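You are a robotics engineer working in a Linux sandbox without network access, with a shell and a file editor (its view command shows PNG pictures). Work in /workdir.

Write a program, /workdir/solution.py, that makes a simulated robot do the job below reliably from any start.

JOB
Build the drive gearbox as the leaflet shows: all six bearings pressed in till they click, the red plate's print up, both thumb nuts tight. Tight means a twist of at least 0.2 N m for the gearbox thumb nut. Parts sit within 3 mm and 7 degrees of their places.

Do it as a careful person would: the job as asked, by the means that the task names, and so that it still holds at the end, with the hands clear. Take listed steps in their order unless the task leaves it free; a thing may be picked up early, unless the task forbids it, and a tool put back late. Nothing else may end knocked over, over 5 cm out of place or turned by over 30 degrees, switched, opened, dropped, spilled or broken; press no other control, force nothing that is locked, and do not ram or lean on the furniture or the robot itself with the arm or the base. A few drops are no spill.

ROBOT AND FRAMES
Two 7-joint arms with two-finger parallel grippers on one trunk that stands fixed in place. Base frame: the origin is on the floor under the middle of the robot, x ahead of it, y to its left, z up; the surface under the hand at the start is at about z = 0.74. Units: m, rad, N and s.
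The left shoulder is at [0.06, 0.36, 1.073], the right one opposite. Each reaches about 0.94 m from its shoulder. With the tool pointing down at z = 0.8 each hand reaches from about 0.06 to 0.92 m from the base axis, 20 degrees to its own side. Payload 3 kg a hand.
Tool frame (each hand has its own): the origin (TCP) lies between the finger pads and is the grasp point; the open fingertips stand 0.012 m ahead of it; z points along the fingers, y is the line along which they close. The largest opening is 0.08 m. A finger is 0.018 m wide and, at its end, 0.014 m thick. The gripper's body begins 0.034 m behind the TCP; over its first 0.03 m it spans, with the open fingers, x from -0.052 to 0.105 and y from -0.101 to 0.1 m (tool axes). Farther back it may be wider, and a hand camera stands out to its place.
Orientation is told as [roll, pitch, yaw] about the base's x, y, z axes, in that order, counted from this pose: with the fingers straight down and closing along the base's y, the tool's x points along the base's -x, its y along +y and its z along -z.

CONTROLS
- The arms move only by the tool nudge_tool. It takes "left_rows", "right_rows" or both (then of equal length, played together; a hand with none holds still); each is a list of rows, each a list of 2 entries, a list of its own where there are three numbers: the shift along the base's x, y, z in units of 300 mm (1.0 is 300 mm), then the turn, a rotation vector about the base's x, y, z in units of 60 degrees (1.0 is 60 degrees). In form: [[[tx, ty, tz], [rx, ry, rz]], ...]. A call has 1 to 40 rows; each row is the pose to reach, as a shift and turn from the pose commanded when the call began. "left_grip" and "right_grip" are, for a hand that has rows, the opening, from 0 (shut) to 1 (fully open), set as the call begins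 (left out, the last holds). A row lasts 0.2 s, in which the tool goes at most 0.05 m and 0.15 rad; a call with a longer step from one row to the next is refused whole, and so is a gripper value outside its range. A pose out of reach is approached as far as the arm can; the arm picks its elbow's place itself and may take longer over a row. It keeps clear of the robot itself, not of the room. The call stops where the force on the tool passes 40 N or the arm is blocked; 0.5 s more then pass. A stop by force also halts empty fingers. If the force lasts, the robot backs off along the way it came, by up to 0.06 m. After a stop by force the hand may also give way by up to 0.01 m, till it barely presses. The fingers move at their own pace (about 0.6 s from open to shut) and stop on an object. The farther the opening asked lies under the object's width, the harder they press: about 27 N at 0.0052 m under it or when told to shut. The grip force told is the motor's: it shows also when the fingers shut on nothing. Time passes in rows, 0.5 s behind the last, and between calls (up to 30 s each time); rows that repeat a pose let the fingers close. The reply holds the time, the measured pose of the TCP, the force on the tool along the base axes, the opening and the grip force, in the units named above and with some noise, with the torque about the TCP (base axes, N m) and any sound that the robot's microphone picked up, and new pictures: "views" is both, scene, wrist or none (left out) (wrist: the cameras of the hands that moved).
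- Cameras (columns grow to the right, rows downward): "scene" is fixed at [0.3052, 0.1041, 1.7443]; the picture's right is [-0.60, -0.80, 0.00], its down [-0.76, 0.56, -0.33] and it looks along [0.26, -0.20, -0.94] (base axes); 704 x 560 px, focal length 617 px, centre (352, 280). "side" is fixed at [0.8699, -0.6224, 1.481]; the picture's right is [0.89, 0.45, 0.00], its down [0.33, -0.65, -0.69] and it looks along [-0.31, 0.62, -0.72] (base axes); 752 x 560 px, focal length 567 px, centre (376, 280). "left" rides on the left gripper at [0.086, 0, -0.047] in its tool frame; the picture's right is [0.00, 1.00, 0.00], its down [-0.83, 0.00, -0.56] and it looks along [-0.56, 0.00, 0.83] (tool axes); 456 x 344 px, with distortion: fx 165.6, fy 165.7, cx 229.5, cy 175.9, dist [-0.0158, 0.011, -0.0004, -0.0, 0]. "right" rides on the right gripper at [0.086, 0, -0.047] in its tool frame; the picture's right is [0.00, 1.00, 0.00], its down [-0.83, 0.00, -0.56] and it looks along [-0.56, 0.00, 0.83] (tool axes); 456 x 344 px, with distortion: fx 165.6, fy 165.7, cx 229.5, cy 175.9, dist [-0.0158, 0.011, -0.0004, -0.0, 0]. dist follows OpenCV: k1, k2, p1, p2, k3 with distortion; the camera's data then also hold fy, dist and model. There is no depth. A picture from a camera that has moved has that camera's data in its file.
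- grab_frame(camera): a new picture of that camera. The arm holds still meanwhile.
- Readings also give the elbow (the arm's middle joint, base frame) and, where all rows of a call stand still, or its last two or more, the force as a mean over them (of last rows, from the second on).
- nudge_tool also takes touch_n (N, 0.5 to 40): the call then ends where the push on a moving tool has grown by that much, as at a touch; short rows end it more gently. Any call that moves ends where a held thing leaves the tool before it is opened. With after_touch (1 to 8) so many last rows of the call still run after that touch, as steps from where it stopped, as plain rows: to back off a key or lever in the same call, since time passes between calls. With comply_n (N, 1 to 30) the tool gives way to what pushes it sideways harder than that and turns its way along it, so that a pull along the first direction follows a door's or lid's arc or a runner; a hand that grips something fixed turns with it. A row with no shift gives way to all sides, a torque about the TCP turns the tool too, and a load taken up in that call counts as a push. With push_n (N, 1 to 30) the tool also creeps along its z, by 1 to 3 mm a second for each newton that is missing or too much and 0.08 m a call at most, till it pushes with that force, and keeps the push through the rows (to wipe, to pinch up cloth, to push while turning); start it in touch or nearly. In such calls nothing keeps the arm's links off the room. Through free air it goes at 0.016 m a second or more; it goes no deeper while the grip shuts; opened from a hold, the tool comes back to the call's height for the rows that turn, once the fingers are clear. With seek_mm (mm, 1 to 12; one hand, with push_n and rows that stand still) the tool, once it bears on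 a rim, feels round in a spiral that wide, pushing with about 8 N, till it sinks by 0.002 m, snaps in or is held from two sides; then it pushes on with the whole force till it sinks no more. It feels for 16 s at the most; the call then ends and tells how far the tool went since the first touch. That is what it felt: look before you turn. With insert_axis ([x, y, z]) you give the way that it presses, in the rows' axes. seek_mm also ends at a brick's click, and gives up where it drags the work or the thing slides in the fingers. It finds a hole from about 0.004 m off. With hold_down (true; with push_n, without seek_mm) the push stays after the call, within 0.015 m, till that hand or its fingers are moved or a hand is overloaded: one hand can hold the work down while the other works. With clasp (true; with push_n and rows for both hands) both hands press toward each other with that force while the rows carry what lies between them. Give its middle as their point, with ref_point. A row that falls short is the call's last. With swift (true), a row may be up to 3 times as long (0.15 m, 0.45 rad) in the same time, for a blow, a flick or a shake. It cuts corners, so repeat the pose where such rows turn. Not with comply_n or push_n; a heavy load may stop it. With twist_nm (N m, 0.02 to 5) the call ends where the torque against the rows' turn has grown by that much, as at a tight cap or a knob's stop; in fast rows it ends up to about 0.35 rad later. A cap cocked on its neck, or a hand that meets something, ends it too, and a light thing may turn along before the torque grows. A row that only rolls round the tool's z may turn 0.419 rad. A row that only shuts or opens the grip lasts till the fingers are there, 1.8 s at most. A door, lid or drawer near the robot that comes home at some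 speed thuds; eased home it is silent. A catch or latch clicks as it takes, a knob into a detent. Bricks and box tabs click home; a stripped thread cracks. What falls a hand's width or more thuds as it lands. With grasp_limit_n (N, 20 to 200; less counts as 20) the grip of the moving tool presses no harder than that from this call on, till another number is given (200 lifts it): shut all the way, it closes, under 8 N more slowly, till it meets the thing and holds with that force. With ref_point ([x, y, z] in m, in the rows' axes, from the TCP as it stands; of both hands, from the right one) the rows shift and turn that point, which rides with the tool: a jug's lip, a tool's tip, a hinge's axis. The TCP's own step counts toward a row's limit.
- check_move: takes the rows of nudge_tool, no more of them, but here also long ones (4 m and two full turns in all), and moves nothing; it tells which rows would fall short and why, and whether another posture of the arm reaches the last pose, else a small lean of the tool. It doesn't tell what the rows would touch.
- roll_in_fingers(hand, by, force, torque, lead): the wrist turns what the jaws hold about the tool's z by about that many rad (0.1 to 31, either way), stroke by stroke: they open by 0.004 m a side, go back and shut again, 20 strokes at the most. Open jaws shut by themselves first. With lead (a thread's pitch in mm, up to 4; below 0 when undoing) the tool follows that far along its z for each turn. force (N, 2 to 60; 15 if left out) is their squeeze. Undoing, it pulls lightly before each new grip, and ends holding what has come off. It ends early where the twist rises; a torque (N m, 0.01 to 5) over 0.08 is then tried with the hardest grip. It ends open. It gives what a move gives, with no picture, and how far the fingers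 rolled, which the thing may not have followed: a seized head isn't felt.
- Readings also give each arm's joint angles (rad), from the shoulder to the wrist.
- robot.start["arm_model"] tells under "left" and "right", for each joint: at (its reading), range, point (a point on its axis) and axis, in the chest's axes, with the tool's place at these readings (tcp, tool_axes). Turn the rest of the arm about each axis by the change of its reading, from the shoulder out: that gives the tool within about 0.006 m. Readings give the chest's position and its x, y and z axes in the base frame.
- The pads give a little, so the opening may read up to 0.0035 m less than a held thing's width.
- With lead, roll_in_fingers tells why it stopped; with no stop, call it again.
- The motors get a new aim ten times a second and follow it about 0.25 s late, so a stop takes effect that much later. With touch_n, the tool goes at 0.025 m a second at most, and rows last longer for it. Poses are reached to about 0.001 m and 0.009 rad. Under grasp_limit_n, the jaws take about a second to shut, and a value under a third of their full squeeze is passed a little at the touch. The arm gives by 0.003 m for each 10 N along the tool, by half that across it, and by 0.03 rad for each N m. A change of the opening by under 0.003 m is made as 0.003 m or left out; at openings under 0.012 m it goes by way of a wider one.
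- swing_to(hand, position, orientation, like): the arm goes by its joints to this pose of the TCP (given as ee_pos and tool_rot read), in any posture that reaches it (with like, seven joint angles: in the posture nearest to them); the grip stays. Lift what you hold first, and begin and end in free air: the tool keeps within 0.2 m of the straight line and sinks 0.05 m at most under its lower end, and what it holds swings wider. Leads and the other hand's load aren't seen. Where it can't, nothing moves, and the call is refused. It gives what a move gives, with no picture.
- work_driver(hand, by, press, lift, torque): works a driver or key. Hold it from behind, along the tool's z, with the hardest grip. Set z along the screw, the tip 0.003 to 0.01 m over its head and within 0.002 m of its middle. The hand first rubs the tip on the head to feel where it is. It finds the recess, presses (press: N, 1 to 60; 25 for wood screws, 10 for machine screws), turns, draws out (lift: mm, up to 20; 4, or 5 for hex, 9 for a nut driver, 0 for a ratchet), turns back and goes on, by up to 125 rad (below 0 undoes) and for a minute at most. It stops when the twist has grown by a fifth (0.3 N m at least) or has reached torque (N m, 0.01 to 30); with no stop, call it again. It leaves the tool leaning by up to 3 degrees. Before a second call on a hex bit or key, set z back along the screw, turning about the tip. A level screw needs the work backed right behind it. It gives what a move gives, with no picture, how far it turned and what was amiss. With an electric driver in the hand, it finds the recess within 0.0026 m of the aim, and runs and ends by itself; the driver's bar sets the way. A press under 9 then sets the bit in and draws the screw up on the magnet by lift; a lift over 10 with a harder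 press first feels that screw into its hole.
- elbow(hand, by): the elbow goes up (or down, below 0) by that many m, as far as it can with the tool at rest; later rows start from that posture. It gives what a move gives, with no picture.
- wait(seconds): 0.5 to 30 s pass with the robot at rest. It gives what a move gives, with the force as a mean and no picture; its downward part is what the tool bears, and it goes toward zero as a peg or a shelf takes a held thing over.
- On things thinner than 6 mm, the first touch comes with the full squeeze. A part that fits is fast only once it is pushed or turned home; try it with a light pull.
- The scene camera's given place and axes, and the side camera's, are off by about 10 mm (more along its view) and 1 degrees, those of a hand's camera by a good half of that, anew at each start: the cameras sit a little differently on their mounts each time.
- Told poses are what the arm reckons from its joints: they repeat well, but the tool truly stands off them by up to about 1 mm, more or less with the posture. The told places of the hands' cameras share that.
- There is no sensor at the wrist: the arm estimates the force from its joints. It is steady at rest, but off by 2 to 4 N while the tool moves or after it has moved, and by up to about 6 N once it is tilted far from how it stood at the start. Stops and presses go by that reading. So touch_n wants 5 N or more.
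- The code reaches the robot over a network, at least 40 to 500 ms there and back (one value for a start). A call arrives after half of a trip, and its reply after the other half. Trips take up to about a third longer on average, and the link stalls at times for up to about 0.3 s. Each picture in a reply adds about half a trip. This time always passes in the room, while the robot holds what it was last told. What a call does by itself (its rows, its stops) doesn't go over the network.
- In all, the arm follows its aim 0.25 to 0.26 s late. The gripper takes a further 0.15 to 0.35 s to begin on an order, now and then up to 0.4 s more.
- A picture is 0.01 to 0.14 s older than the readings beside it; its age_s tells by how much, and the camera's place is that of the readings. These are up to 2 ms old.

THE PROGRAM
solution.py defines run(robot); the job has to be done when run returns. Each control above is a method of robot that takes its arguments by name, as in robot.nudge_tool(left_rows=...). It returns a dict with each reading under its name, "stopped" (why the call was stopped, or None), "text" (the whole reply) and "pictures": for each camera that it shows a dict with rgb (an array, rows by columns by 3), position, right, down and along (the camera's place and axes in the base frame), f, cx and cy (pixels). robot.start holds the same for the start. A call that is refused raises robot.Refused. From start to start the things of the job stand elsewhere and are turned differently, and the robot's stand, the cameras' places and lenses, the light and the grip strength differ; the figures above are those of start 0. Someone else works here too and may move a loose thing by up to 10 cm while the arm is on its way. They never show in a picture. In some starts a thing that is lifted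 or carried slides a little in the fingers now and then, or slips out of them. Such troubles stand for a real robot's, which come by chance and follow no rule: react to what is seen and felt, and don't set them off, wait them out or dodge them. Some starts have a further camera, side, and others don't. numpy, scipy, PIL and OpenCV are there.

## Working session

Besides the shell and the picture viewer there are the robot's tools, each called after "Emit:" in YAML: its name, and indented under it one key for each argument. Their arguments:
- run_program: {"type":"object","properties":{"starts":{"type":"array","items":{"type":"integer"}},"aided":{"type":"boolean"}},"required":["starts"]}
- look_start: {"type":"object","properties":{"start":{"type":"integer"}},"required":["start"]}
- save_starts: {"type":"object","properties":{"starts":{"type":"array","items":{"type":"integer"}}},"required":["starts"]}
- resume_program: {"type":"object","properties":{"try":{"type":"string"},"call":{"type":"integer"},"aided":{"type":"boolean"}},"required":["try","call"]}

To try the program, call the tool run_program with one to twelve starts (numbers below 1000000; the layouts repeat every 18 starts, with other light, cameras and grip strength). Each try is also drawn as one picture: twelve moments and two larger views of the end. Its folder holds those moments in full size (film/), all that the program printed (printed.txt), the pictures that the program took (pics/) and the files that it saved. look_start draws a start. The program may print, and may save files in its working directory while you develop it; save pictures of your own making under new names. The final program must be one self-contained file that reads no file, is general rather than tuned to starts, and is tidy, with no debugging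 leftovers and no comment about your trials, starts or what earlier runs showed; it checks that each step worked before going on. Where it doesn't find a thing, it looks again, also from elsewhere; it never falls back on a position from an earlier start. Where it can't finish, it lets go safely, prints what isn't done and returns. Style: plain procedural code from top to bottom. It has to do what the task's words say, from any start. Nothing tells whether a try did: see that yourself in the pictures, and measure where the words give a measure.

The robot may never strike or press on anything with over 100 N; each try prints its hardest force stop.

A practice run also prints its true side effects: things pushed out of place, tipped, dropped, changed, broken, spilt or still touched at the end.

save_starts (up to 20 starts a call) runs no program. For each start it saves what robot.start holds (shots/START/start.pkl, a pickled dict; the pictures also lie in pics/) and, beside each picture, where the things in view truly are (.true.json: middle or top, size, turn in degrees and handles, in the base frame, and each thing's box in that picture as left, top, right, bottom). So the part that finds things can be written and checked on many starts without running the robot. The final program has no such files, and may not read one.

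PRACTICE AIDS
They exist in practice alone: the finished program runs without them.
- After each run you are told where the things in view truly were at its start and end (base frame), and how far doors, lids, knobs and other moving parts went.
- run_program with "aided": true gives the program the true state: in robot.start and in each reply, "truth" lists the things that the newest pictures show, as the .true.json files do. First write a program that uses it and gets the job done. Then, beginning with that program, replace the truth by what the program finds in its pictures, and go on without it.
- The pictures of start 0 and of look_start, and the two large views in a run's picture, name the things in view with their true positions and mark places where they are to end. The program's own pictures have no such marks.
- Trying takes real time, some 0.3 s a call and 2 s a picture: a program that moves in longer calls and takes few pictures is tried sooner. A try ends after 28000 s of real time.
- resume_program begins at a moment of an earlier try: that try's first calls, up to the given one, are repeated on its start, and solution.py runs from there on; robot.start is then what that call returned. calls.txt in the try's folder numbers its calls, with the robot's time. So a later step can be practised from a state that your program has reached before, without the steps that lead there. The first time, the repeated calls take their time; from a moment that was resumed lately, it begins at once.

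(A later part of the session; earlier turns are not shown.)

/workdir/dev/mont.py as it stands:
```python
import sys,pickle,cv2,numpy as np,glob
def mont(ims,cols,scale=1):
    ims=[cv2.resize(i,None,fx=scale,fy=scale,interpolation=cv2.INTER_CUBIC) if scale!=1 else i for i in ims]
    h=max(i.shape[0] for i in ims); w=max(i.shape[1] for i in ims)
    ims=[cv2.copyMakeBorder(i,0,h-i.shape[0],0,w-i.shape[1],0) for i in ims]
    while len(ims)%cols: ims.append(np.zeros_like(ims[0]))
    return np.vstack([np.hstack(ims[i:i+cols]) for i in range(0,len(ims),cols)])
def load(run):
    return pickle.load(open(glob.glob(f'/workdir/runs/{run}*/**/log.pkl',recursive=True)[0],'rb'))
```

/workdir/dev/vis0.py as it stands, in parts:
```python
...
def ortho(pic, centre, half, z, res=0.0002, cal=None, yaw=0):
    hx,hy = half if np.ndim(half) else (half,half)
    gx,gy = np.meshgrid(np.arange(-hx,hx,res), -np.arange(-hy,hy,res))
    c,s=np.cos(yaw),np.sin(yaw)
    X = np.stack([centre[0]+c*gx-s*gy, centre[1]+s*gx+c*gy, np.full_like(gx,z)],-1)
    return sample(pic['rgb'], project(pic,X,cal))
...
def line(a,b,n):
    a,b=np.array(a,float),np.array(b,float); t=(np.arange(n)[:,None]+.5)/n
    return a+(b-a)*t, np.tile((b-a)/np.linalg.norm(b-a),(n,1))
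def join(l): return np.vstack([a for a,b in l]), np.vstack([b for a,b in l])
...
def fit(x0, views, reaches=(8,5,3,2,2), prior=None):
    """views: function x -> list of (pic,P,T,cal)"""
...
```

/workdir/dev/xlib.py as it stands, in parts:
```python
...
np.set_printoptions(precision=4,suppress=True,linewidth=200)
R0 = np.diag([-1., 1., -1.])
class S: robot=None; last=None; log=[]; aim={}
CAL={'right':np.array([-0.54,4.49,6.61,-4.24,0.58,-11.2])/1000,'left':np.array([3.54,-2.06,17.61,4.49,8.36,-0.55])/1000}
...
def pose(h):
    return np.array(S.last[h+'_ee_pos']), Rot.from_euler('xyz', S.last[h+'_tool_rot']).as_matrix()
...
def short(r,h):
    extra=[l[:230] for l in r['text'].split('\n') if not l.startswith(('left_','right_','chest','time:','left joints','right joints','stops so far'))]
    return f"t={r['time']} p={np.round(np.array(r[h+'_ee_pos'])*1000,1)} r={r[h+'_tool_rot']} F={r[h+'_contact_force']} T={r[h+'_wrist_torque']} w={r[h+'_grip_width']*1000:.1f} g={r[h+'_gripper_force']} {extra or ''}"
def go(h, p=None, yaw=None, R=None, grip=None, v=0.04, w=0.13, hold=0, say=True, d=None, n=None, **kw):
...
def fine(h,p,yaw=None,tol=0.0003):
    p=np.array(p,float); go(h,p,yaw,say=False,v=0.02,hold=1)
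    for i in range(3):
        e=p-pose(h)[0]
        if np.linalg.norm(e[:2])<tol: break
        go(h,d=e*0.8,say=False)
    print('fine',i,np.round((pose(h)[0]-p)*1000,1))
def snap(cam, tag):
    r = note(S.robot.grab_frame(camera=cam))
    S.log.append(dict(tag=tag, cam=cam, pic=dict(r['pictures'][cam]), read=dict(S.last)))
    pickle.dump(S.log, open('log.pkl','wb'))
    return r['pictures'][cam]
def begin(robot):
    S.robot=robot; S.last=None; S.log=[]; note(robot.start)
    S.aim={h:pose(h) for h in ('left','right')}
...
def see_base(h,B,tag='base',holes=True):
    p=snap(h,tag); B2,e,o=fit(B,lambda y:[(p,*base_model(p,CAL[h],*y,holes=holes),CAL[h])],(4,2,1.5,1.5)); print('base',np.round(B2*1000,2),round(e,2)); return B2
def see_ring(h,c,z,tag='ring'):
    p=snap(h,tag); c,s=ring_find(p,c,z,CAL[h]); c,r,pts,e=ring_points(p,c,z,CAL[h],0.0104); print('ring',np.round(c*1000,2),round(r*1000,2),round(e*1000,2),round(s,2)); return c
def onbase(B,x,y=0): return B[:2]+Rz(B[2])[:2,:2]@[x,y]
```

Emit:
run_program:
  starts: [3]

```text
start 3: the program ran to its end; ended at 149 s after 109 calls; force stops 2, the hardest at 40 N; side effects: none; picture: runs/005_start3/film.png
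truly, at the start (base frame, m): gearbox base middle [0.59, -0.085, 0.771], turned -90.0 degrees; front plate middle [0.755, -0.04, 0.757], turned -94.0 degrees; short gear shaft middle [0.59, 0.122, 0.764], turned -134.0 degrees; short gear shaft middle [0.672, -0.05, 0.764], turned 160.0 degrees; long gear shaft middle [0.73, 0.162, 0.78], turned -66.0 degrees; small black gear middle [0.721, -0.295, 0.746], turned -5.0 degrees; large black gear middle [0.531, -0.295, 0.746], turned -68.0 degrees; small bronze gear middle [0.621, -0.245, 0.746], turned 12.0 degrees; large bronze gear middle [0.649, -0.324, 0.746], turned 134.0 degrees; white spacer middle [0.673, -0.241, 0.747], turned -142.0 degrees; white spacer middle [0.686, -0.113, 0.747], turned 61.0 degrees; blue standoff middle [0.418, -0.078, 0.755], turned 73.0 degrees; blue standoff middle [0.515, 0.193, 0.755], turned 18.0 degrees; gearbox bearing middle [0.461, 0.066, 0.745], turned -145.0 degrees; gearbox bearing middle [0.462, -0.13, 0.745], turned -44.0 degrees; gearbox bearing middle [0.446, 0.149, 0.745], turned 152.0 degrees
truly, at the end (base frame, m): gearbox base middle [0.582, -0.087, 0.771], turned -88.0 degrees; front plate middle [0.755, -0.04, 0.757], turned -94.0 degrees; short gear shaft middle [0.59, 0.122, 0.764], turned -134.0 degrees; short gear shaft middle [0.672, -0.05, 0.764], turned 160.0 degrees; long gear shaft middle [0.73, 0.162, 0.78], turned -66.0 degrees; small black gear middle [0.721, -0.295, 0.746], turned -5.0 degrees; large black gear middle [0.531, -0.295, 0.746], turned -68.0 degrees; small bronze gear middle [0.621, -0.245, 0.746], turned 12.0 degrees; large bronze gear middle [0.649, -0.324, 0.746], turned 134.0 degrees; white spacer middle [0.673, -0.241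, 0.747], turned -142.0 degrees; white spacer middle [0.686, -0.113, 0.747], turned 61.0 degrees; blue standoff middle [0.418, -0.078, 0.755], turned 73.0 degrees; blue standoff middle [0.515, 0.193, 0.755], turned 18.0 degrees; gearbox bearing middle [0.581, -0.085, 0.752], turned -144.0 degrees; gearbox bearing middle [0.583, -0.125, 0.752], turned -42.0 degrees; gearbox bearing middle [0.446, 0.149, 0.745], turned 152.0 degrees
0. ]  -> t=105.0 p=[582.8 -41.6 799.9] r=[-0.002, -0.002, 0.0] F=[-1.1, 1.3, -2.4] T=[-0.09, -0.12, 0.13] w=30.2 g=38.8 
base [  583.03   -80.51 -1561.9 ] 0.5
ring [582.65 -40.55] 10.48 0.06 0.85
held [-0.1537  1.0467] [-0.3747 -0.1555]
fine 2 [0.2 0.3 0.2]
r [584.3 -40.3 772.4]  -> t=110.6 p=[585.  -41.  772.2] r=[0.0, -0.002, 0.0] F=[-2.0, 2.1, -1.5] T=[-0.2, -0.32, 0.29] w=30.2 g=38.6 
r [584.3 -40.3 770.4]  -> t=112.0 p=[585.  -40.9 770.8] r=[0.0, -0.002, 0.0] F=[-2.0, 2.9, -0.2] T=[-0.19, -0.38, 0.26] w=30.2 g=38.7 
r [584.3 -40.3 768.4]  -> t=113.4 p=[585.1 -40.8 770.7] r=[-0.002, -0.003, 0.0] F=[-3.4, 2.0, 3.8] T=[-0.24, -0.41, 0.23] w=30.2 g=39.0 
r [584.3 -40.3 766.4]  -> t=114.8 p=[585.  -40.8 769.8] r=[0.0, -0.005, 0.0] F=[-4.7, 0.9, 6.1] T=[-0.11, -0.22, 0.17] w=30.2 g=39.1 
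r [584.3 -40.3 764.4]  -> t=116.2 p=[585.  -40.8 769.8] r=[0.0, -0.005, 0.0] F=[-6.0, -0.5, 9.5] T=[-0.11, -0.18, 0.2] w=30.2 g=38.7 
r [584.3 -40.3 764.4] {'push_n': 15, 'seek_mm': 3} -> t=133.2 p=[580.  -43.7 768.8] r=[-0.009, -0.002, -0.043] F=[0.5, 1.5, 6.5] T=[-0.52, -0.18, 0.03] w=30.2 g=39.5 ['the right tool went since the first touch: [-0.0049, -0.0029, -0.0011]']
r [580.  -43.7 768.8]  -> t=135.3 p=[580.  -44.  768.8] r=[-0.009, -0.002, -0.045] F=[0.0, 2.5, -1.8] T=[-0.32, -0.13, 0.09] w=45.2 g=0.1 
r [582.7 -40.2 773. ]  -> t=139.3 p=[581.1 -40.4 770.3] r=[0.0, -0.002, -0.045] F=[-1.2, -0.1, 3.3] T=[-0.14, 0.0, 0.26] w=0.0 g=26.8 
r [582.7 -40.2 771. ]  -> t=140.7 p=[581.1 -40.3 770.2] r=[-0.002, -0.002, -0.045] F=[-2.5, -1.1, 5.2] T=[-0.17, 0.02, 0.24] w=0.0 g=26.8 
r [582.7 -40.2 769. ]  -> t=142.1 p=[581.1 -40.3 770.2] r=[-0.002, -0.002, -0.045] F=[-4.1, -2.3, 9.6] T=[-0.18, 0.05, 0.23] w=0.0 g=26.9 
r [582.7 -40.2 767. ]  -> t=143.5 p=[581.2 -40.3 770.1] r=[-0.002, -0.002, -0.045] F=[-5.8, -3.3, 14.0] T=[-0.22, 0.08, 0.22] w=0.0 g=27.1 
r [582.7 -40.2 765. ]  -> t=144.9 p=[581.2 -40.2 770.1] r=[-0.002, -0.002, -0.045] F=[-7.4, -4.2, 18.3] T=[-0.25, 0.11, 0.22] w=0.0 g=26.5 
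r [582.7 -40.2 763. ]  -> t=146.4 p=[581.2 -40.2 770. ] r=[-0.003, -0.004, -0.047] F=[-9.1, -5.3, 22.8] T=[-0.29, 0.11, 0.21] w=0.0 g=26.5 
r [582.7 -40.2 761. ]  -> t=147.4 p=[581.7 -40.7 769.3] r=[-0.004, 0.0, -0.047] F=[-1.9, -0.6, -0.2] T=[-0.09, -0.11, 0.46] w=9.7 g=0.1 ['heard: snap', 'stopped in row 3 (right hand): the force on the tool passed its limit at 40 N (the readings are from after the stop); the commanded pose is now the measured one']
base [  580.64   -83.6  -1529.04] 0.12
```

```bash
cd /workdir; cut -c1-330 runs/005*/printed.txt | sed 's/ r=\[[^]]*\]//; s/ T=\[[^]]*\]//'
```

```text
ring [ 460.68 -128.83] 10.44 0.06 0.86
fine 1 [-0.2  0.  -0.1]
r [ 460.8 -128.4  757.2]  -> t=9.5 p=[ 460.6 -129.   757. ] F=[-2.3, -1.0, -0.7] w=30.3 g=38.5 
r [ 589.1 -122.3  800. ]  -> t=13.1 p=[ 589.3 -122.4  800.4] F=[1.1, 0.4, -2.9] w=30.3 g=38.6 
base [  588.75   -82.32 -1571.77] 0.24
ring [ 588.79 -121.94] 10.39 0.07 0.83
held [-0.5092  0.459 ] [ 0.1768 -0.0268]
fine 2 [0.9 0.6 0.4]
r [ 589.8 -122.7  771.5]  -> t=18.7 p=[ 590.1 -122.5  771.9] F=[-0.2, 1.4, -2.5] w=30.3 g=38.8 
r [ 589.8 -122.7  769.5]  -> t=20.1 p=[ 589.8 -122.8  770.7] F=[-1.3, 1.1, 0.3] w=30.3 g=39.1 
r [ 589.8 -122.7  767.5]  -> t=21.5 p=[ 589.5 -122.9  769.9] F=[-4.0, 0.2, 4.1] w=30.3 g=39.2 
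r [ 589.8 -122.7  765.5]  -> t=22.9 p=[ 589.3 -123.1  769.5] F=[-4.8, -0.4, 6.9] w=30.3 g=39.1 
r [ 589.8 -122.7  763.5]  -> t=24.4 p=[ 589.2 -123.1  769.4] F=[-6.6, -1.2, 11.8] w=30.3 g=39.0 
r [ 589.8 -122.7  763.5]  -> t=26.8 p=[ 589.  -123.1  769.4] F=[-0.7, 2.1, -3.0] w=45.2 g=0.0 
r [ 588.7 -122.6  773. ]  -> t=30.4 p=[ 588.7 -122.9  773.7] F=[-1.4, 2.4, -0.7] w=0.0 g=30.5 
r [ 588.7 -122.6  771. ]  -> t=31.8 p=[ 588.9 -123.1  771. ] F=[-1.5, 2.1, -1.3] w=0.0 g=30.2 
r [ 588.7 -122.6  769. ]  -> t=33.2 p=[ 588.9 -123.2  770.3] F=[-2.2, 1.7, 1.6] w=0.0 g=30.2 
r [ 588.7 -122.6  767. ]  -> t=34.7 p=[ 588.9 -123.2  770.2] F=[-4.2, 0.6, 6.6] w=0.0 g=30.7 
r [ 588.7 -122.6  765. ]  -> t=36.1 p=[ 588.9 -123.1  770.2] F=[-5.8, -0.4, 11.1] w=0.0 g=30.4 
r [ 588.7 -122.6  763. ]  -> t=37.5 p=[ 588.9 -123.1  770.1] F=[-7.7, -1.3, 15.7] w=0.0 g=30.3 
r [ 588.7 -122.6  761. ]  -> t=38.9 p=[ 588.9 -123.1  770.1] F=[-9.4, -2.3, 20.2] w=0.0 g=30.2 
r [ 588.7 -122.6  759. ]  -> t=40.3 p=[ 588.7 -122.8  769.1] F=[-10.1, -2.8, 22.9] w=0.0 g=30.0 ['heard: snap']
base [  589.08   -82.1  -1571.46] 0.18
ring [459.45  66.8 ] 10.41 0.07 0.86
fine 1 [-0.2  0.2  0.3]
r [459.7  66.6 756.9]  -> t=48.8 p=[460.2  66.6 757. ] F=[-2.1, 1.0, -2.9] w=30.2 g=39.2 
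r [589.1 -82.1 800. ]  -> t=52.6 p=[589.4 -82.6 800.1] F=[-0.6, 1.7, -4.1] w=30.2 g=39.0 
base [  588.77   -81.5  -1567.71] 0.31
ring [588.99 -81.64] 10.51 0.05 0.86
held [-0.4115  0.9627] [ 0.1515 -0.1956]
fine 2 [-0.4  0.6  0. ]
r [590.2 -81.6 772.5]  -> t=58.2 p=[590.1 -81.8 772.5] F=[-0.7, 0.9, -1.7] w=30.2 g=39.2 
r [590.2 -81.6 770.5]  -> t=59.6 p=[590.  -82.  771.2] F=[-0.8, 0.5, -1.9] w=30.2 g=39.1 
r [590.2 -81.6 768.5]  -> t=61.1 p=[589.8 -82.  769.9] F=[-2.0, -0.3, 0.3] w=30.2 g=38.9 
r [590.2 -81.6 766.5]  -> t=62.5 p=[589.7 -82.1 769.8] F=[-3.7, -1.4, 5.0] w=30.2 g=38.6 
r [590.2 -81.6 764.5]  -> t=63.9 p=[589.7 -82.2 769.7] F=[-5.8, -2.6, 9.4] w=30.2 g=39.4 
r [590.2 -81.6 764.5] {'push_n': 15, 'seek_mm': 3} -> t=75.7 p=[583.8 -81.7 768.9] F=[-1.3, 4.8, -2.2] w=30.2 g=38.9 ['the right tool went since the first touch: [-0.0061, 0.0005, -0.0006]', 'stopped in row 3 (right hand): the force on the tool passed its limit at 40 N (the readin
r [583.8 -81.7 768.9]  -> t=77.1 p=[583.7 -81.8 769. ] F=[-2.1, 2.8, -1.9] w=45.2 g=0.0 
r [588.8 -81.5 773. ]  -> t=80.9 p=[588.6 -81.7 772.6] F=[-0.3, 2.7, -0.5] w=0.0 g=30.1 
r [588.8 -81.5 771. ]  -> t=82.3 p=[588.7 -82.1 771.2] F=[-0.2, 2.2, -0.7] w=0.0 g=29.6 
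r [588.8 -81.5 769. ]  -> t=83.8 p=[589.  -81.8 769.9] F=[0.0, 1.0, 2.7] w=0.0 g=29.8 
r [588.8 -81.5 767. ]  -> t=85.2 p=[589.  -81.8 769.8] F=[-2.0, -0.2, 6.8] w=0.0 g=30.5 
r [588.8 -81.5 765. ]  -> t=86.6 p=[589.1 -81.8 769.8] F=[-3.7, -1.2, 10.9] w=0.0 g=29.8 
r [588.8 -81.5 763. ]  -> t=88.0 p=[589.1 -81.8 769.7] F=[-5.6, -2.1, 15.6] w=0.0 g=30.3 
r [588.8 -81.5 761. ]  -> t=89.4 p=[589.1 -81.8 769.6] F=[-7.2, -3.2, 20.0] w=0.0 g=30.5 
r [588.8 -81.5 759. ]  -> t=90.8 p=[589.  -81.6 769. ] F=[-8.5, -4.5, 22.4] w=0.0 g=29.9 ['heard: snap']
base [  583.58   -81.19 -1555.31] 0.16
ring [ 392.13 -164.16] 10.47 0.06 0.87
fine 2 [ 0.4  0.2 -0.1]
r [ 392.3 -163.6  757. ]  -> t=100.9 p=[ 392.5 -164.   757. ] F=[1.0, 2.3, -0.6] w=30.2 g=39.3 
r [583.  -40.9 800. ]  -> t=105.0 p=[582.8 -41.6 799.9] F=[-1.1, 1.3, -2.4] w=30.2 g=38.8 
base [  583.03   -80.51 -1561.9 ] 0.5
ring [582.65 -40.55] 10.48 0.06 0.85
held [-0.1537  1.0467] [-0.3747 -0.1555]
fine 2 [0.2 0.3 0.2]
r [584.3 -40.3 772.4]  -> t=110.6 p=[585.  -41.  772.2] F=[-2.0, 2.1, -1.5] w=30.2 g=38.6 
r [584.3 -40.3 770.4]  -> t=112.0 p=[585.  -40.9 770.8] F=[-2.0, 2.9, -0.2] w=30.2 g=38.7 
r [584.3 -40.3 768.4]  -> t=113.4 p=[585.1 -40.8 770.7] F=[-3.4, 2.0, 3.8] w=30.2 g=39.0 
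r [584.3 -40.3 766.4]  -> t=114.8 p=[585.  -40.8 769.8] F=[-4.7, 0.9, 6.1] w=30.2 g=39.1 
r [584.3 -40.3 764.4]  -> t=116.2 p=[585.  -40.8 769.8] F=[-6.0, -0.5, 9.5] w=30.2 g=38.7 
r [584.3 -40.3 764.4] {'push_n': 15, 'seek_mm': 3} -> t=133.2 p=[580.  -43.7 768.8] F=[0.5, 1.5, 6.5] w=30.2 g=39.5 ['the right tool went since the first touch: [-0.0049, -0.0029, -0.0011]']
r [580.  -43.7 768.8]  -> t=135.3 p=[580.  -44.  768.8] F=[0.0, 2.5, -1.8] w=45.2 g=0.1 
r [582.7 -40.2 773. ]  -> t=139.3 p=[581.1 -40.4 770.3] F=[-1.2, -0.1, 3.3] w=0.0 g=26.8 
r [582.7 -40.2 771. ]  -> t=140.7 p=[581.1 -40.3 770.2] F=[-2.5, -1.1, 5.2] w=0.0 g=26.8 
r [582.7 -40.2 769. ]  -> t=142.1 p=[581.1 -40.3 770.2] F=[-4.1, -2.3, 9.6] w=0.0 g=26.9 
r [582.7 -40.2 767. ]  -> t=143.5 p=[581.2 -40.3 770.1] F=[-5.8, -3.3, 14.0] w=0.0 g=27.1 
r [582.7 -40.2 765. ]  -> t=144.9 p=[581.2 -40.2 770.1] F=[-7.4, -4.2, 18.3] w=0.0 g=26.5 
r [582.7 -40.2 763. ]  -> t=146.4 p=[581.2 -40.2 770. ] F=[-9.1, -5.3, 22.8] w=0.0 g=26.5 
r [582.7 -40.2 761. ]  -> t=147.4 p=[581.7 -40.7 769.3] F=[-1.9, -0.6, -0.2] w=9.7 g=0.1 ['heard: snap', 'stopped in row 3 (right hand): the force on the tool passed its limit at 40 N (the readings are from after the stop); the commanded pose is now the measured one']
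base [  580.64   -83.6  -1529.04] 0.12
```

```bash
cd /workdir
python3 - <<'EOF'
s=open('/workdir/dev/xlib.py').read()
s=s.replace("R0 = np.diag","_f=open('out.txt','w')\n_p=print\ndef print(*a): _p(*a,file=_f,flush=True)\nR0 = np.diag")
s=s.replace(""" r={r[h+'_tool_rot']} F={r[h+'_contact_force']} T={r[h+'_wrist_torque']} w=""",""" yaw={r[h+'_tool_rot'][2]} F={r[h+'_contact_force']} Tz={r[h+'_wrist_torque'][2]} w=""").replace("""f"t={r['time']} p=""",'''f"p=''')
s+='''
def see_disc(h,c,z,r=0.0045,tag='shaft'):
    p=snap(h,tag); res=0.00025; half=0.012
    im=ortho(p,c,half,z,res,CAL[h]).astype(np.float32)+1
    g=im[...,2]/im[...,0]*np.sqrt(im.mean(2))
    k=np.hypot(*np.meshgrid(*[np.arange(-24,25)*res]*2)); t=(k<r)/(k<r).sum()-((k>r)&(k<0.006))/((k>r)&(k<0.006)).sum()
    s=cv2.filter2D(g,-1,t.astype(np.float32))[32:-32,32:-32]; i,j=np.unravel_index(s.argmax(),s.shape)
    c2=np.array([c[0]-half+(j+32)*res,c[1]+half-(i+32)*res]); print('disc',np.round(c2*1000,2)); return c2
'''
open('/workdir/dev/xlib.py','w').write(s)
EOF
cat > dev/e4.py <<'EOF'
def run(robot):
    begin(robot); h='left'
    go('right',[0.40,-0.45,1.0],0,grip=0.08,say=False)
    B=np.array([0.5806,-0.0836,-1.529])
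    for k,(b,yaw,top,zg,err) in enumerate((((0.59,0.122),-134,.788,.775,0),((0.672,-0.05),160,.788,.775,0.001),((0.73,0.162),-66,.813,.784,0))):
        y=np.radians((yaw+30)%60-30)
        go(h,[*b,0.87],y,grip=0.04,say=False); go(h,[b[0]+0.03,b[1],top+0.03],say=False,hold=1)
        c=see_disc(h,b,top)
        go(h,[*c,top+0.02],say=False,hold=1); see_disc(h,c,top)
        fine(h,[*c,zg]); snap(h,'pre'); p=pose(h)[0]; off=c-p[:2]
        go(h,grip=0,hold=3); snap(h,'held')
        go(h,[*c,0.875],say=False); t=onbase(B,(k-1)*0.0403)
        go(h,[*t,0.875],0.04,say=False); zz=0.757+0.048-(top-zg)+(0.018 if k==2 else 0)
        go(h,[*t,zz+0.02],hold=1,say=False)
        B=see_base(h,B,holes=False); t=see_ring(h,t,0.7565)
        fine(h,[t[0]-off[0]+err,t[1],zz+0.003])
        for i in range(8): 
            r=go(h,d=[0,0,-0.002],n=2,hold=2)
            if r['stopped'] or r[h+'_contact_force'][2]>8: break
        snap(h,'in')
        go(h,grip=0.03,hold=2); go(h,d=[0,0,0.05],say=False); snap(h,'rel'); go(h,[*t,0.87],say=False)
    B=see_base(h,B,holes=False)
EOF
cat dev/vis0.py dev/xlib.py dev/e4.py > solution.py
```

```text
(no output)
```

Emit:
resume_program:
  try: "005_start3"
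  call: 109

```text
start 3: the program ran to its end; ended at 248 s after 95 calls; force stops 2, the hardest at 40 N; side effects: none; picture: runs/006_start3/film.png
truly, at the start (base frame, m): gearbox base middle [0.59, -0.085, 0.771], turned -90.0 degrees; front plate middle [0.755, -0.04, 0.757], turned -94.0 degrees; short gear shaft middle [0.59, 0.122, 0.764], turned -134.0 degrees; short gear shaft middle [0.672, -0.05, 0.764], turned 160.0 degrees; long gear shaft middle [0.73, 0.162, 0.78], turned -66.0 degrees; small black gear middle [0.721, -0.295, 0.746], turned -5.0 degrees; large black gear middle [0.531, -0.295, 0.746], turned -68.0 degrees; small bronze gear middle [0.621, -0.245, 0.746], turned 12.0 degrees; large bronze gear middle [0.649, -0.324, 0.746], turned 134.0 degrees; white spacer middle [0.673, -0.241, 0.747], turned -142.0 degrees; white spacer middle [0.686, -0.113, 0.747], turned 61.0 degrees; blue standoff middle [0.418, -0.078, 0.755], turned 73.0 degrees; blue standoff middle [0.515, 0.193, 0.755], turned 18.0 degrees; gearbox bearing middle [0.461, 0.066, 0.745], turned -145.0 degrees; gearbox bearing middle [0.462, -0.13, 0.745], turned -44.0 degrees; gearbox bearing middle [0.446, 0.149, 0.745], turned 152.0 degrees
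truly, at the end (base frame, m): gearbox base middle [0.582, -0.087, 0.771], turned -88.0 degrees; front plate middle [0.755, -0.04, 0.757], turned -94.0 degrees; short gear shaft middle [0.58, -0.044, 0.77], turned -118.0 degrees; short gear shaft middle [0.582, -0.085, 0.77], turned -178.0 degrees; long gear shaft middle [0.583, -0.125, 0.779], turned -58.0 degrees; small black gear middle [0.721, -0.295, 0.746], turned -5.0 degrees; large black gear middle [0.531, -0.295, 0.746], turned -68.0 degrees; small bronze gear middle [0.621, -0.245, 0.746], turned 12.0 degrees; large bronze gear middle [0.649, -0.324, 0.746], turned 134.0 degrees; white spacer middle [0.673, -0.241, 0.747], turned -142.0 degrees; white spacer middle [0.686, -0.113, 0.747], turned 61.0 degrees; blue standoff middle [0.418, -0.078, 0.755], turned 73.0 degrees; blue standoff middle [0.515, 0.193, 0.755], turned 18.0 degrees; gearbox bearing middle [0.581, -0.085, 0.752], turned -144.0 degrees; gearbox bearing middle [0.583, -0.125, 0.752], turned -42.0 degrees; gearbox bearing middle [0.446, 0.149, 0.745], turned 152.0 degrees
```

```bash
cd /workdir; cut -c1-250 runs/006*/out.txt; python3 -c "
import sys; sys.path.insert(0,'dev')
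from mont import *
L=load('006')
cv2.imwrite('v/a.png',mont([l['pic']['rgb'][90:344,140:310,::-1] for l in L if l['tag']!='base'],7,1.6))
"
```

```text
disc [589.5  122.25]
disc [589.25 122.  ]
fine 2 [ 0.4 -0.1  0.4]
l [589.8 122.1 775.2]  -> p=[589.9 122.2 775.4] yaw=-0.242 F=[-0.6, 1.2, 1.8] Tz=0.05 w=12.0 g=39.2 
base [  579.67   -84.23 -1527.22] 0.13
ring [579.04 -43.98] 10.34 0.05 0.81
fine 2 [-0.5 -0.3 -0.3]
l [579.4 -44.4 792.9]  -> p=[579.5 -44.8 793.3] yaw=0.036 F=[-1.8, -1.1, 0.9] Tz=0.14 w=12.0 g=38.8 
l [579.4 -44.4 790.9]  -> p=[579.5 -44.8 790.8] yaw=0.036 F=[-0.9, 0.1, 1.4] Tz=0.15 w=12.0 g=38.9 
l [579.4 -44.4 788.9]  -> p=[579.6 -44.4 789.9] yaw=0.036 F=[-1.8, 0.5, 3.5] Tz=0.17 w=12.0 g=38.8 
l [579.4 -44.4 786.9]  -> p=[579.5 -44.  787. ] yaw=0.036 F=[-2.4, -0.3, 2.2] Tz=0.07 w=12.0 g=39.2 
l [579.4 -44.4 784.9]  -> p=[579.8 -43.9 784.6] yaw=0.036 F=[0.5, -0.2, -0.7] Tz=0.18 w=12.0 g=38.9 
l [579.4 -44.4 782.9]  -> p=[579.6 -44.  783.3] yaw=0.036 F=[-1.2, -0.5, 1.2] Tz=0.22 w=12.0 g=38.9 
l [579.4 -44.4 780.9]  -> p=[579.7 -43.8 781. ] yaw=0.036 F=[-0.9, 0.1, 1.8] Tz=0.21 w=12.0 g=38.7 
l [579.4 -44.4 778.9]  -> p=[579.8 -43.8 780.9] yaw=0.036 F=[-2.0, 0.9, 6.0] Tz=0.22 w=12.0 g=39.0 
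l [579.4 -44.4 778.9]  -> p=[579.7 -43.7 780.9] yaw=0.036 F=[-1.0, 0.1, 1.7] Tz=0.22 w=29.9 g=0.1 
disc [671.5  -49.75]
disc [671.75 -50.25]
fine 0 [ 0.  -0.1  0.2]
l [671.5 -49.8 775. ]  -> p=[671.4 -49.8 775.2] yaw=-0.349 F=[-0.3, 1.8, 1.8] Tz=0.18 w=12.0 g=38.6 
base [  579.96   -84.16 -1522.87] 0.18
ring [581.23 -84.36] 10.34 0.06 0.82
fine 0 [ 0.3 -0.1  0.1]
l [582.2 -84.4 793. ]  -> p=[582.4 -84.5 793. ] yaw=0.038 F=[-1.6, -0.1, 1.8] Tz=0.17 w=12.0 g=38.9 
l [582.2 -84.4 791. ]  -> p=[582.6 -84.4 791.6] yaw=0.038 F=[-1.9, 0.8, 1.3] Tz=0.16 w=11.8 g=39.0 
l [582.2 -84.4 789. ]  -> p=[582.4 -84.4 788.9] yaw=0.038 F=[-1.4, -0.3, 1.1] Tz=0.16 w=11.8 g=39.2 
l [582.2 -84.4 787. ]  -> p=[582.3 -84.4 786.7] yaw=0.038 F=[-0.7, 0.1, 0.7] Tz=0.21 w=11.8 g=39.2 
l [582.2 -84.4 785. ]  -> p=[582.3 -84.5 785.3] yaw=0.038 F=[-1.3, 0.3, 0.8] Tz=0.25 w=11.8 g=39.0 
l [582.2 -84.4 783. ]  -> p=[582.2 -84.4 782.7] yaw=0.038 F=[0.5, 0.2, 1.1] Tz=0.19 w=11.8 g=39.1 
l [582.2 -84.4 781. ]  -> p=[582.2 -84.5 782.7] yaw=0.038 F=[-0.9, 1.3, 5.0] Tz=0.21 w=11.8 g=39.3 
l [582.2 -84.4 779. ]  -> p=[582.3 -84.6 782.7] yaw=0.038 F=[-2.6, 2.7, 9.1] Tz=0.21 w=11.8 g=39.3 
l [582.2 -84.4 779. ]  -> p=[582.2 -84.5 782.7] yaw=0.038 F=[0.5, 0.4, 0.9] Tz=0.21 w=29.8 g=0.0 
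disc [729.5  161.75]
disc [728.75 162.  ]
fine 0 [0.1 0.  0. ]
l [729.5 161.8 784. ]  -> p=[729.5 161.9 784.1] yaw=-0.103 F=[-0.8, -0.3, -0.2] Tz=0.04 w=11.8 g=38.6 
base [  581.33   -84.64 -1525.96] 0.31
ring [ 582.69 -125.03] 10.33 0.04 0.81
fine 2 [ 0.2 -0.6  0.3]
l [ 582.6 -125.2  794.8]  -> p=[ 583.1 -125.3  795.1] yaw=0.037 F=[-3.2, 0.0, 0.1] Tz=0.1 w=11.8 g=38.6 
l [ 582.6 -125.2  792.8]  -> p=[ 583.1 -125.1  792.6] yaw=0.037 F=[0.7, 1.7, 0.7] Tz=0.21 w=11.8 g=39.1 
l [ 582.6 -125.2  790.8]  -> p=[ 583.1 -125.   791.1] yaw=0.037 F=[0.4, 1.1, 1.4] Tz=0.04 w=11.8 g=39.2 
l [ 582.6 -125.2  788.8]  -> p=[ 583.1 -125.1  788.7] yaw=0.037 F=[-0.3, 0.1, 0.8] Tz=0.14 w=11.8 g=39.1 
l [ 582.6 -125.2  786.8]  -> p=[ 583.1 -125.3  787. ] yaw=0.037 F=[-1.8, -1.0, 0.3] Tz=0.24 w=11.8 g=39.1 
l [ 582.6 -125.2  784.8]  -> p=[ 583.  -125.2  784.7] yaw=0.037 F=[-0.6, 1.9, 1.3] Tz=0.22 w=11.8 g=38.9 
l [ 582.6 -125.2  782.8]  -> p=[ 583.  -125.2  783.2] yaw=0.037 F=[-1.6, 0.3, 0.2] Tz=0.2 w=11.8 g=39.7 
l [ 582.6 -125.2  780.8]  -> p=[ 583.  -125.3  782.8] yaw=0.037 F=[-1.9, 2.0, 5.7] Tz=0.28 w=11.8 g=39.0 
l [ 582.6 -125.2  780.8]  -> p=[ 583.  -125.2  782.9] yaw=0.037 F=[-0.6, 0.8, 1.7] Tz=0.3 w=29.8 g=0.0 
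base [  581.16   -85.1  -1524.85] 0.29
```

View /workdir/v/a.png

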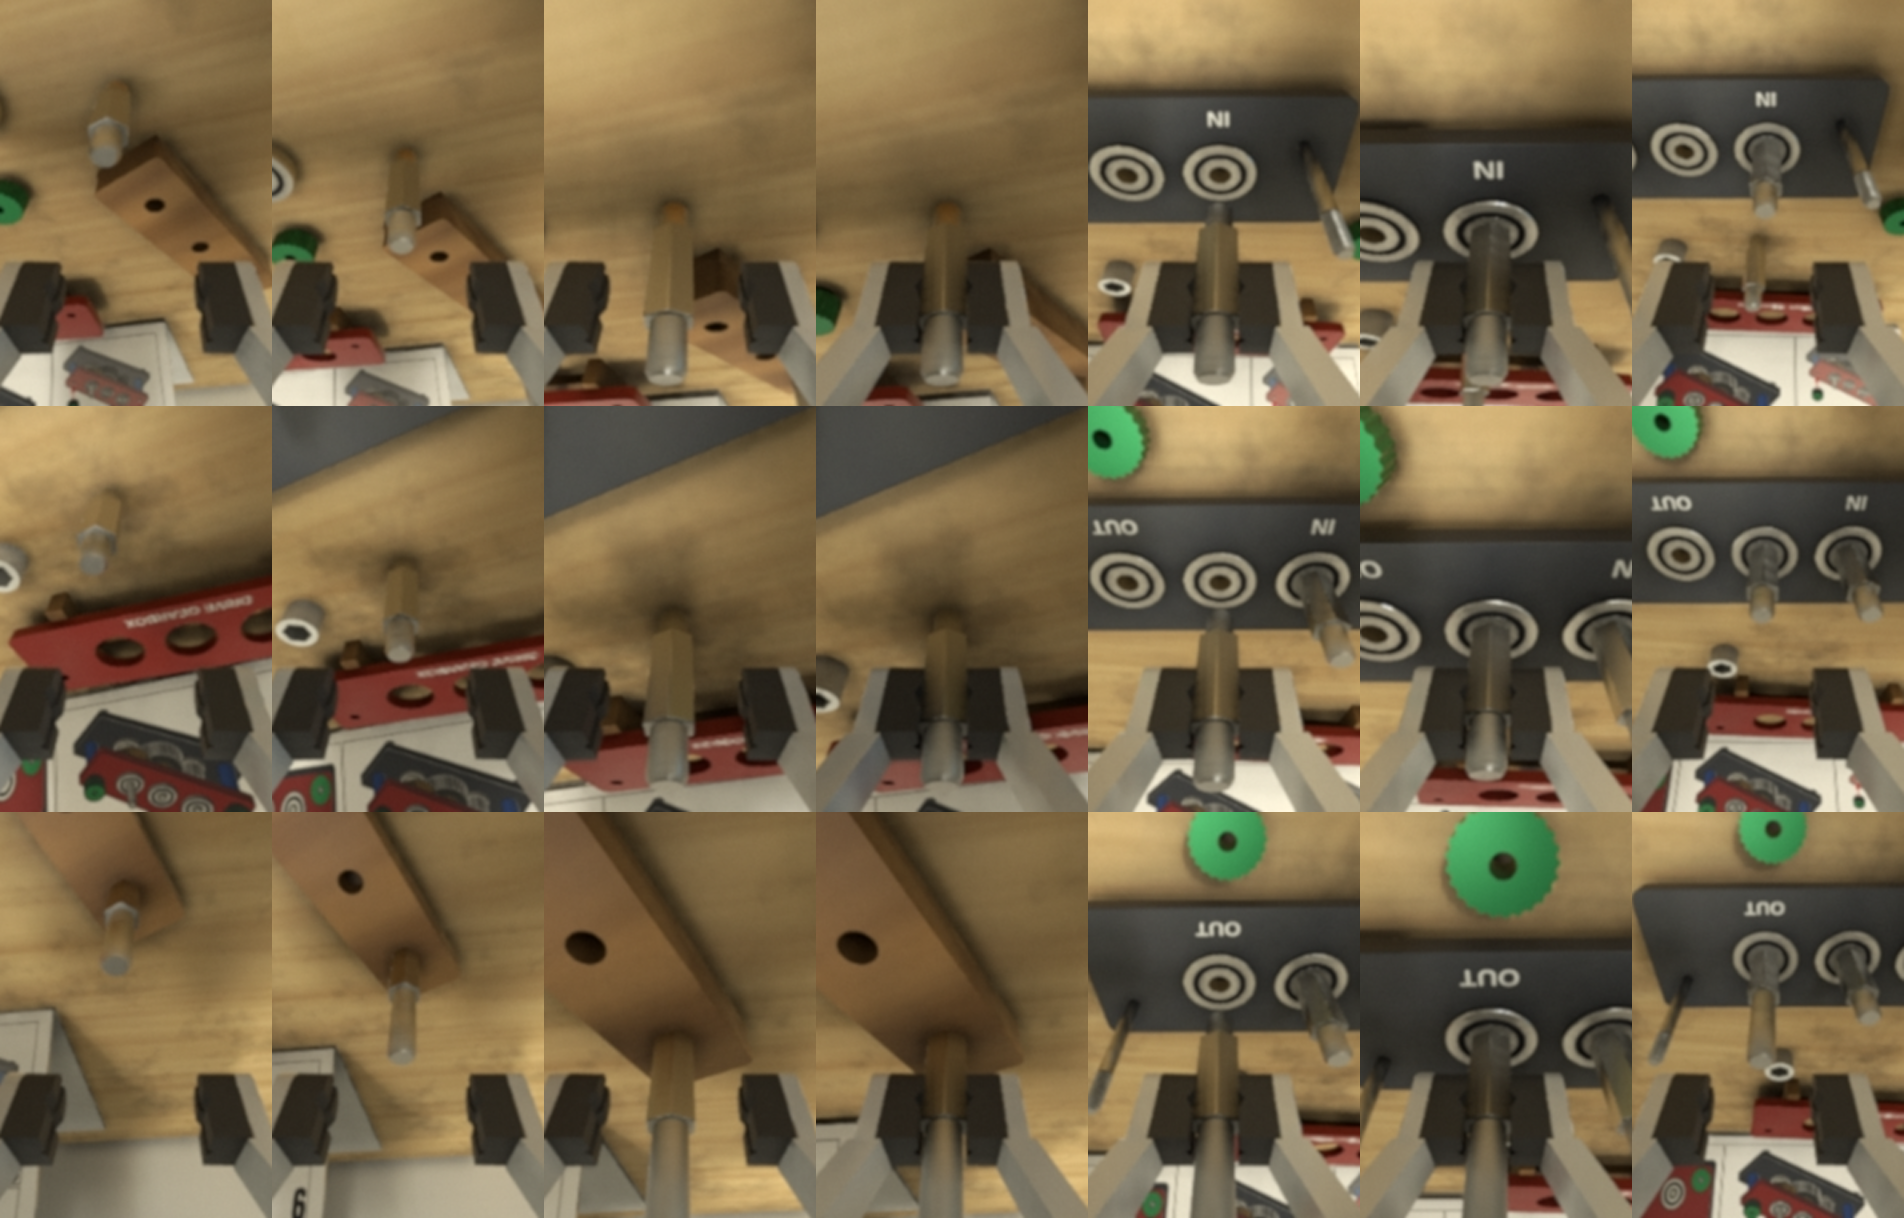

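```bash
cd /workdir
tail -2 runs/006*/calls.txt
cat >> dev/xlib.py <<'EOF'
def hexagon(c,a,z,af=0.013,n=5):
    R=af/np.sqrt(3); v=[(c[0]+R*np.cos(a+k*np.pi/3),c[1]+R*np.sin(a+k*np.pi/3),z) for k in range(7)]
    return join([line(np.array(v[k])*.9+np.array(v[k+1])*.1,np.array(v[k])*.1+np.array(v[k+1])*.9,n) for k in range(6)])
def see_hex(h,c,a,z,r,tag='hex'):
    p=snap(h,tag); x,e,o=fit([*c,a],lambda x:[(p,*join([hexagon(x[:2],x[2],z)]),CAL[h])],(2.5,1.5,1.5)); print('hex',np.round(x[:2]*1000,2),np.degrees(x[2]-a),round(e,2)); return x[:2]
EOF
cat > dev/e5.py <<'EOF'
def run(robot):
    begin(robot); h='right'
    go('left',[0.40,0.45,1.0],0,grip=0.08,say=False)
    B=np.array([0.5812,-0.084,-1.526])
    for k,(b,yaw,top,D,err) in enumerate((((0.7199,-0.2945),-5,.7515,.0275,0),((0.5295,-0.294),-68,.7515,.0575,12),((0.6717,-0.2408),-142,.753,.021,25))):
        y=np.radians((yaw+30)%60-30)
        go(h,[*b,0.85],y,grip=D+0.014,say=False); go(h,[*b,0.79],say=False,hold=1)
        c=see_hex(h,b,y,top,D/2); c=np.array(b)
        fine(h,[*c,0.7565]); p=pose(h)[0]; off=c-p[:2]
        go(h,grip=0,hold=3); snap(h,'held')
        go(h,[*c,0.85],say=False); t=onbase(B,(k-1)*0.04055); Y=np.radians(2-60+err if k==2 else 2-60+err)
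        go(h,[*t,0.85],Y,say=False,hold=1)
        B=see_base(h,B,holes=False); t=onbase(B,(k-1)*0.04055)
        top_s=0.812 if k==2 else 0.794
        fine(h,[*t,top_s+0.0165+0.003]); snap(h,'over')
        turned=0
        while S.aim[h][0][2]>(0.782 if k==2 else 0.770):
            r=go(h,d=[0,0,-0.003],n=2,hold=2)
            if r['stopped']: break
            if r[h+'_contact_force'][2]>4:
                snap(h,'stuck')
                for i in range(10):
                    z=pose(h)[0][2]; Y-=np.radians(4); r=go(h,yaw=Y,hold=2); turned+=1
                    if pose(h)[0][2]<z-0.001: break
                else: break
        snap(h,'in')
        go(h,grip=D+0.01,hold=2); go(h,[*t,0.85],say=False); snap(h,'rel')
    B=see_base(h,B,holes=False)
EOF
cat dev/vis0.py dev/xlib.py dev/e5.py > solution.py
```

```text
203 247.8 s nudge_tool
204 247.9 s grab_frame
```

Emit:
resume_program:
  try: "006_start3"
  call: 204

```text
start 3: the program ran to its end; ended at 409 s after 136 calls; force stops 0; side effects: none; picture: runs/007_start3/film.png
truly, at the start (base frame, m): gearbox base middle [0.59, -0.085, 0.771], turned -90.0 degrees; front plate middle [0.755, -0.04, 0.757], turned -94.0 degrees; short gear shaft middle [0.59, 0.122, 0.764], turned -134.0 degrees; short gear shaft middle [0.672, -0.05, 0.764], turned 160.0 degrees; long gear shaft middle [0.73, 0.162, 0.78], turned -66.0 degrees; small black gear middle [0.721, -0.295, 0.746], turned -5.0 degrees; large black gear middle [0.531, -0.295, 0.746], turned -68.0 degrees; small bronze gear middle [0.621, -0.245, 0.746], turned 12.0 degrees; large bronze gear middle [0.649, -0.324, 0.746], turned 134.0 degrees; white spacer middle [0.673, -0.241, 0.747], turned -142.0 degrees; white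 spacer middle [0.686, -0.113, 0.747], turned 61.0 degrees; blue standoff middle [0.418, -0.078, 0.755], turned 73.0 degrees; blue standoff middle [0.515, 0.193, 0.755], turned 18.0 degrees; gearbox bearing middle [0.461, 0.066, 0.745], turned -145.0 degrees; gearbox bearing middle [0.462, -0.13, 0.745], turned -44.0 degrees; gearbox bearing middle [0.446, 0.149, 0.745], turned 152.0 degrees
truly, at the end (base frame, m): gearbox base middle [0.582, -0.087, 0.771], turned -88.0 degrees; front plate middle [0.755, -0.04, 0.757], turned -94.0 degrees; short gear shaft middle [0.58, -0.044, 0.77], turned -147.0 degrees; short gear shaft middle [0.581, -0.085, 0.77], turned 152.0 degrees; long gear shaft middle [0.583, -0.125, 0.779], turned -57.0 degrees; small black gear middle [0.58, -0.044, 0.763], turned -85.0 degrees; large black gear middle [0.582, -0.085, 0.763], turned -149.0 degrees; small bronze gear middle [0.621, -0.245, 0.746], turned 12.0 degrees; large bronze gear middle [0.649, -0.324, 0.746], turned 134.0 degrees; white spacer middle [0.583, -0.125, 0.763], turned -177.0 degrees; white spacer middle [0.686, -0.113, 0.747], turned 61.0 degrees; blue standoff middle [0.418, -0.078, 0.755], turned 73.0 degrees; blue standoff middle [0.515, 0.193, 0.755], turned 18.0 degrees; gearbox bearing middle [0.582, -0.085, 0.752], turned -179.0 degrees; gearbox bearing middle [0.583, -0.125, 0.752], turned -40.0 degrees; gearbox bearing middle [0.446, 0.149, 0.745], turned 152.0 degrees
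```

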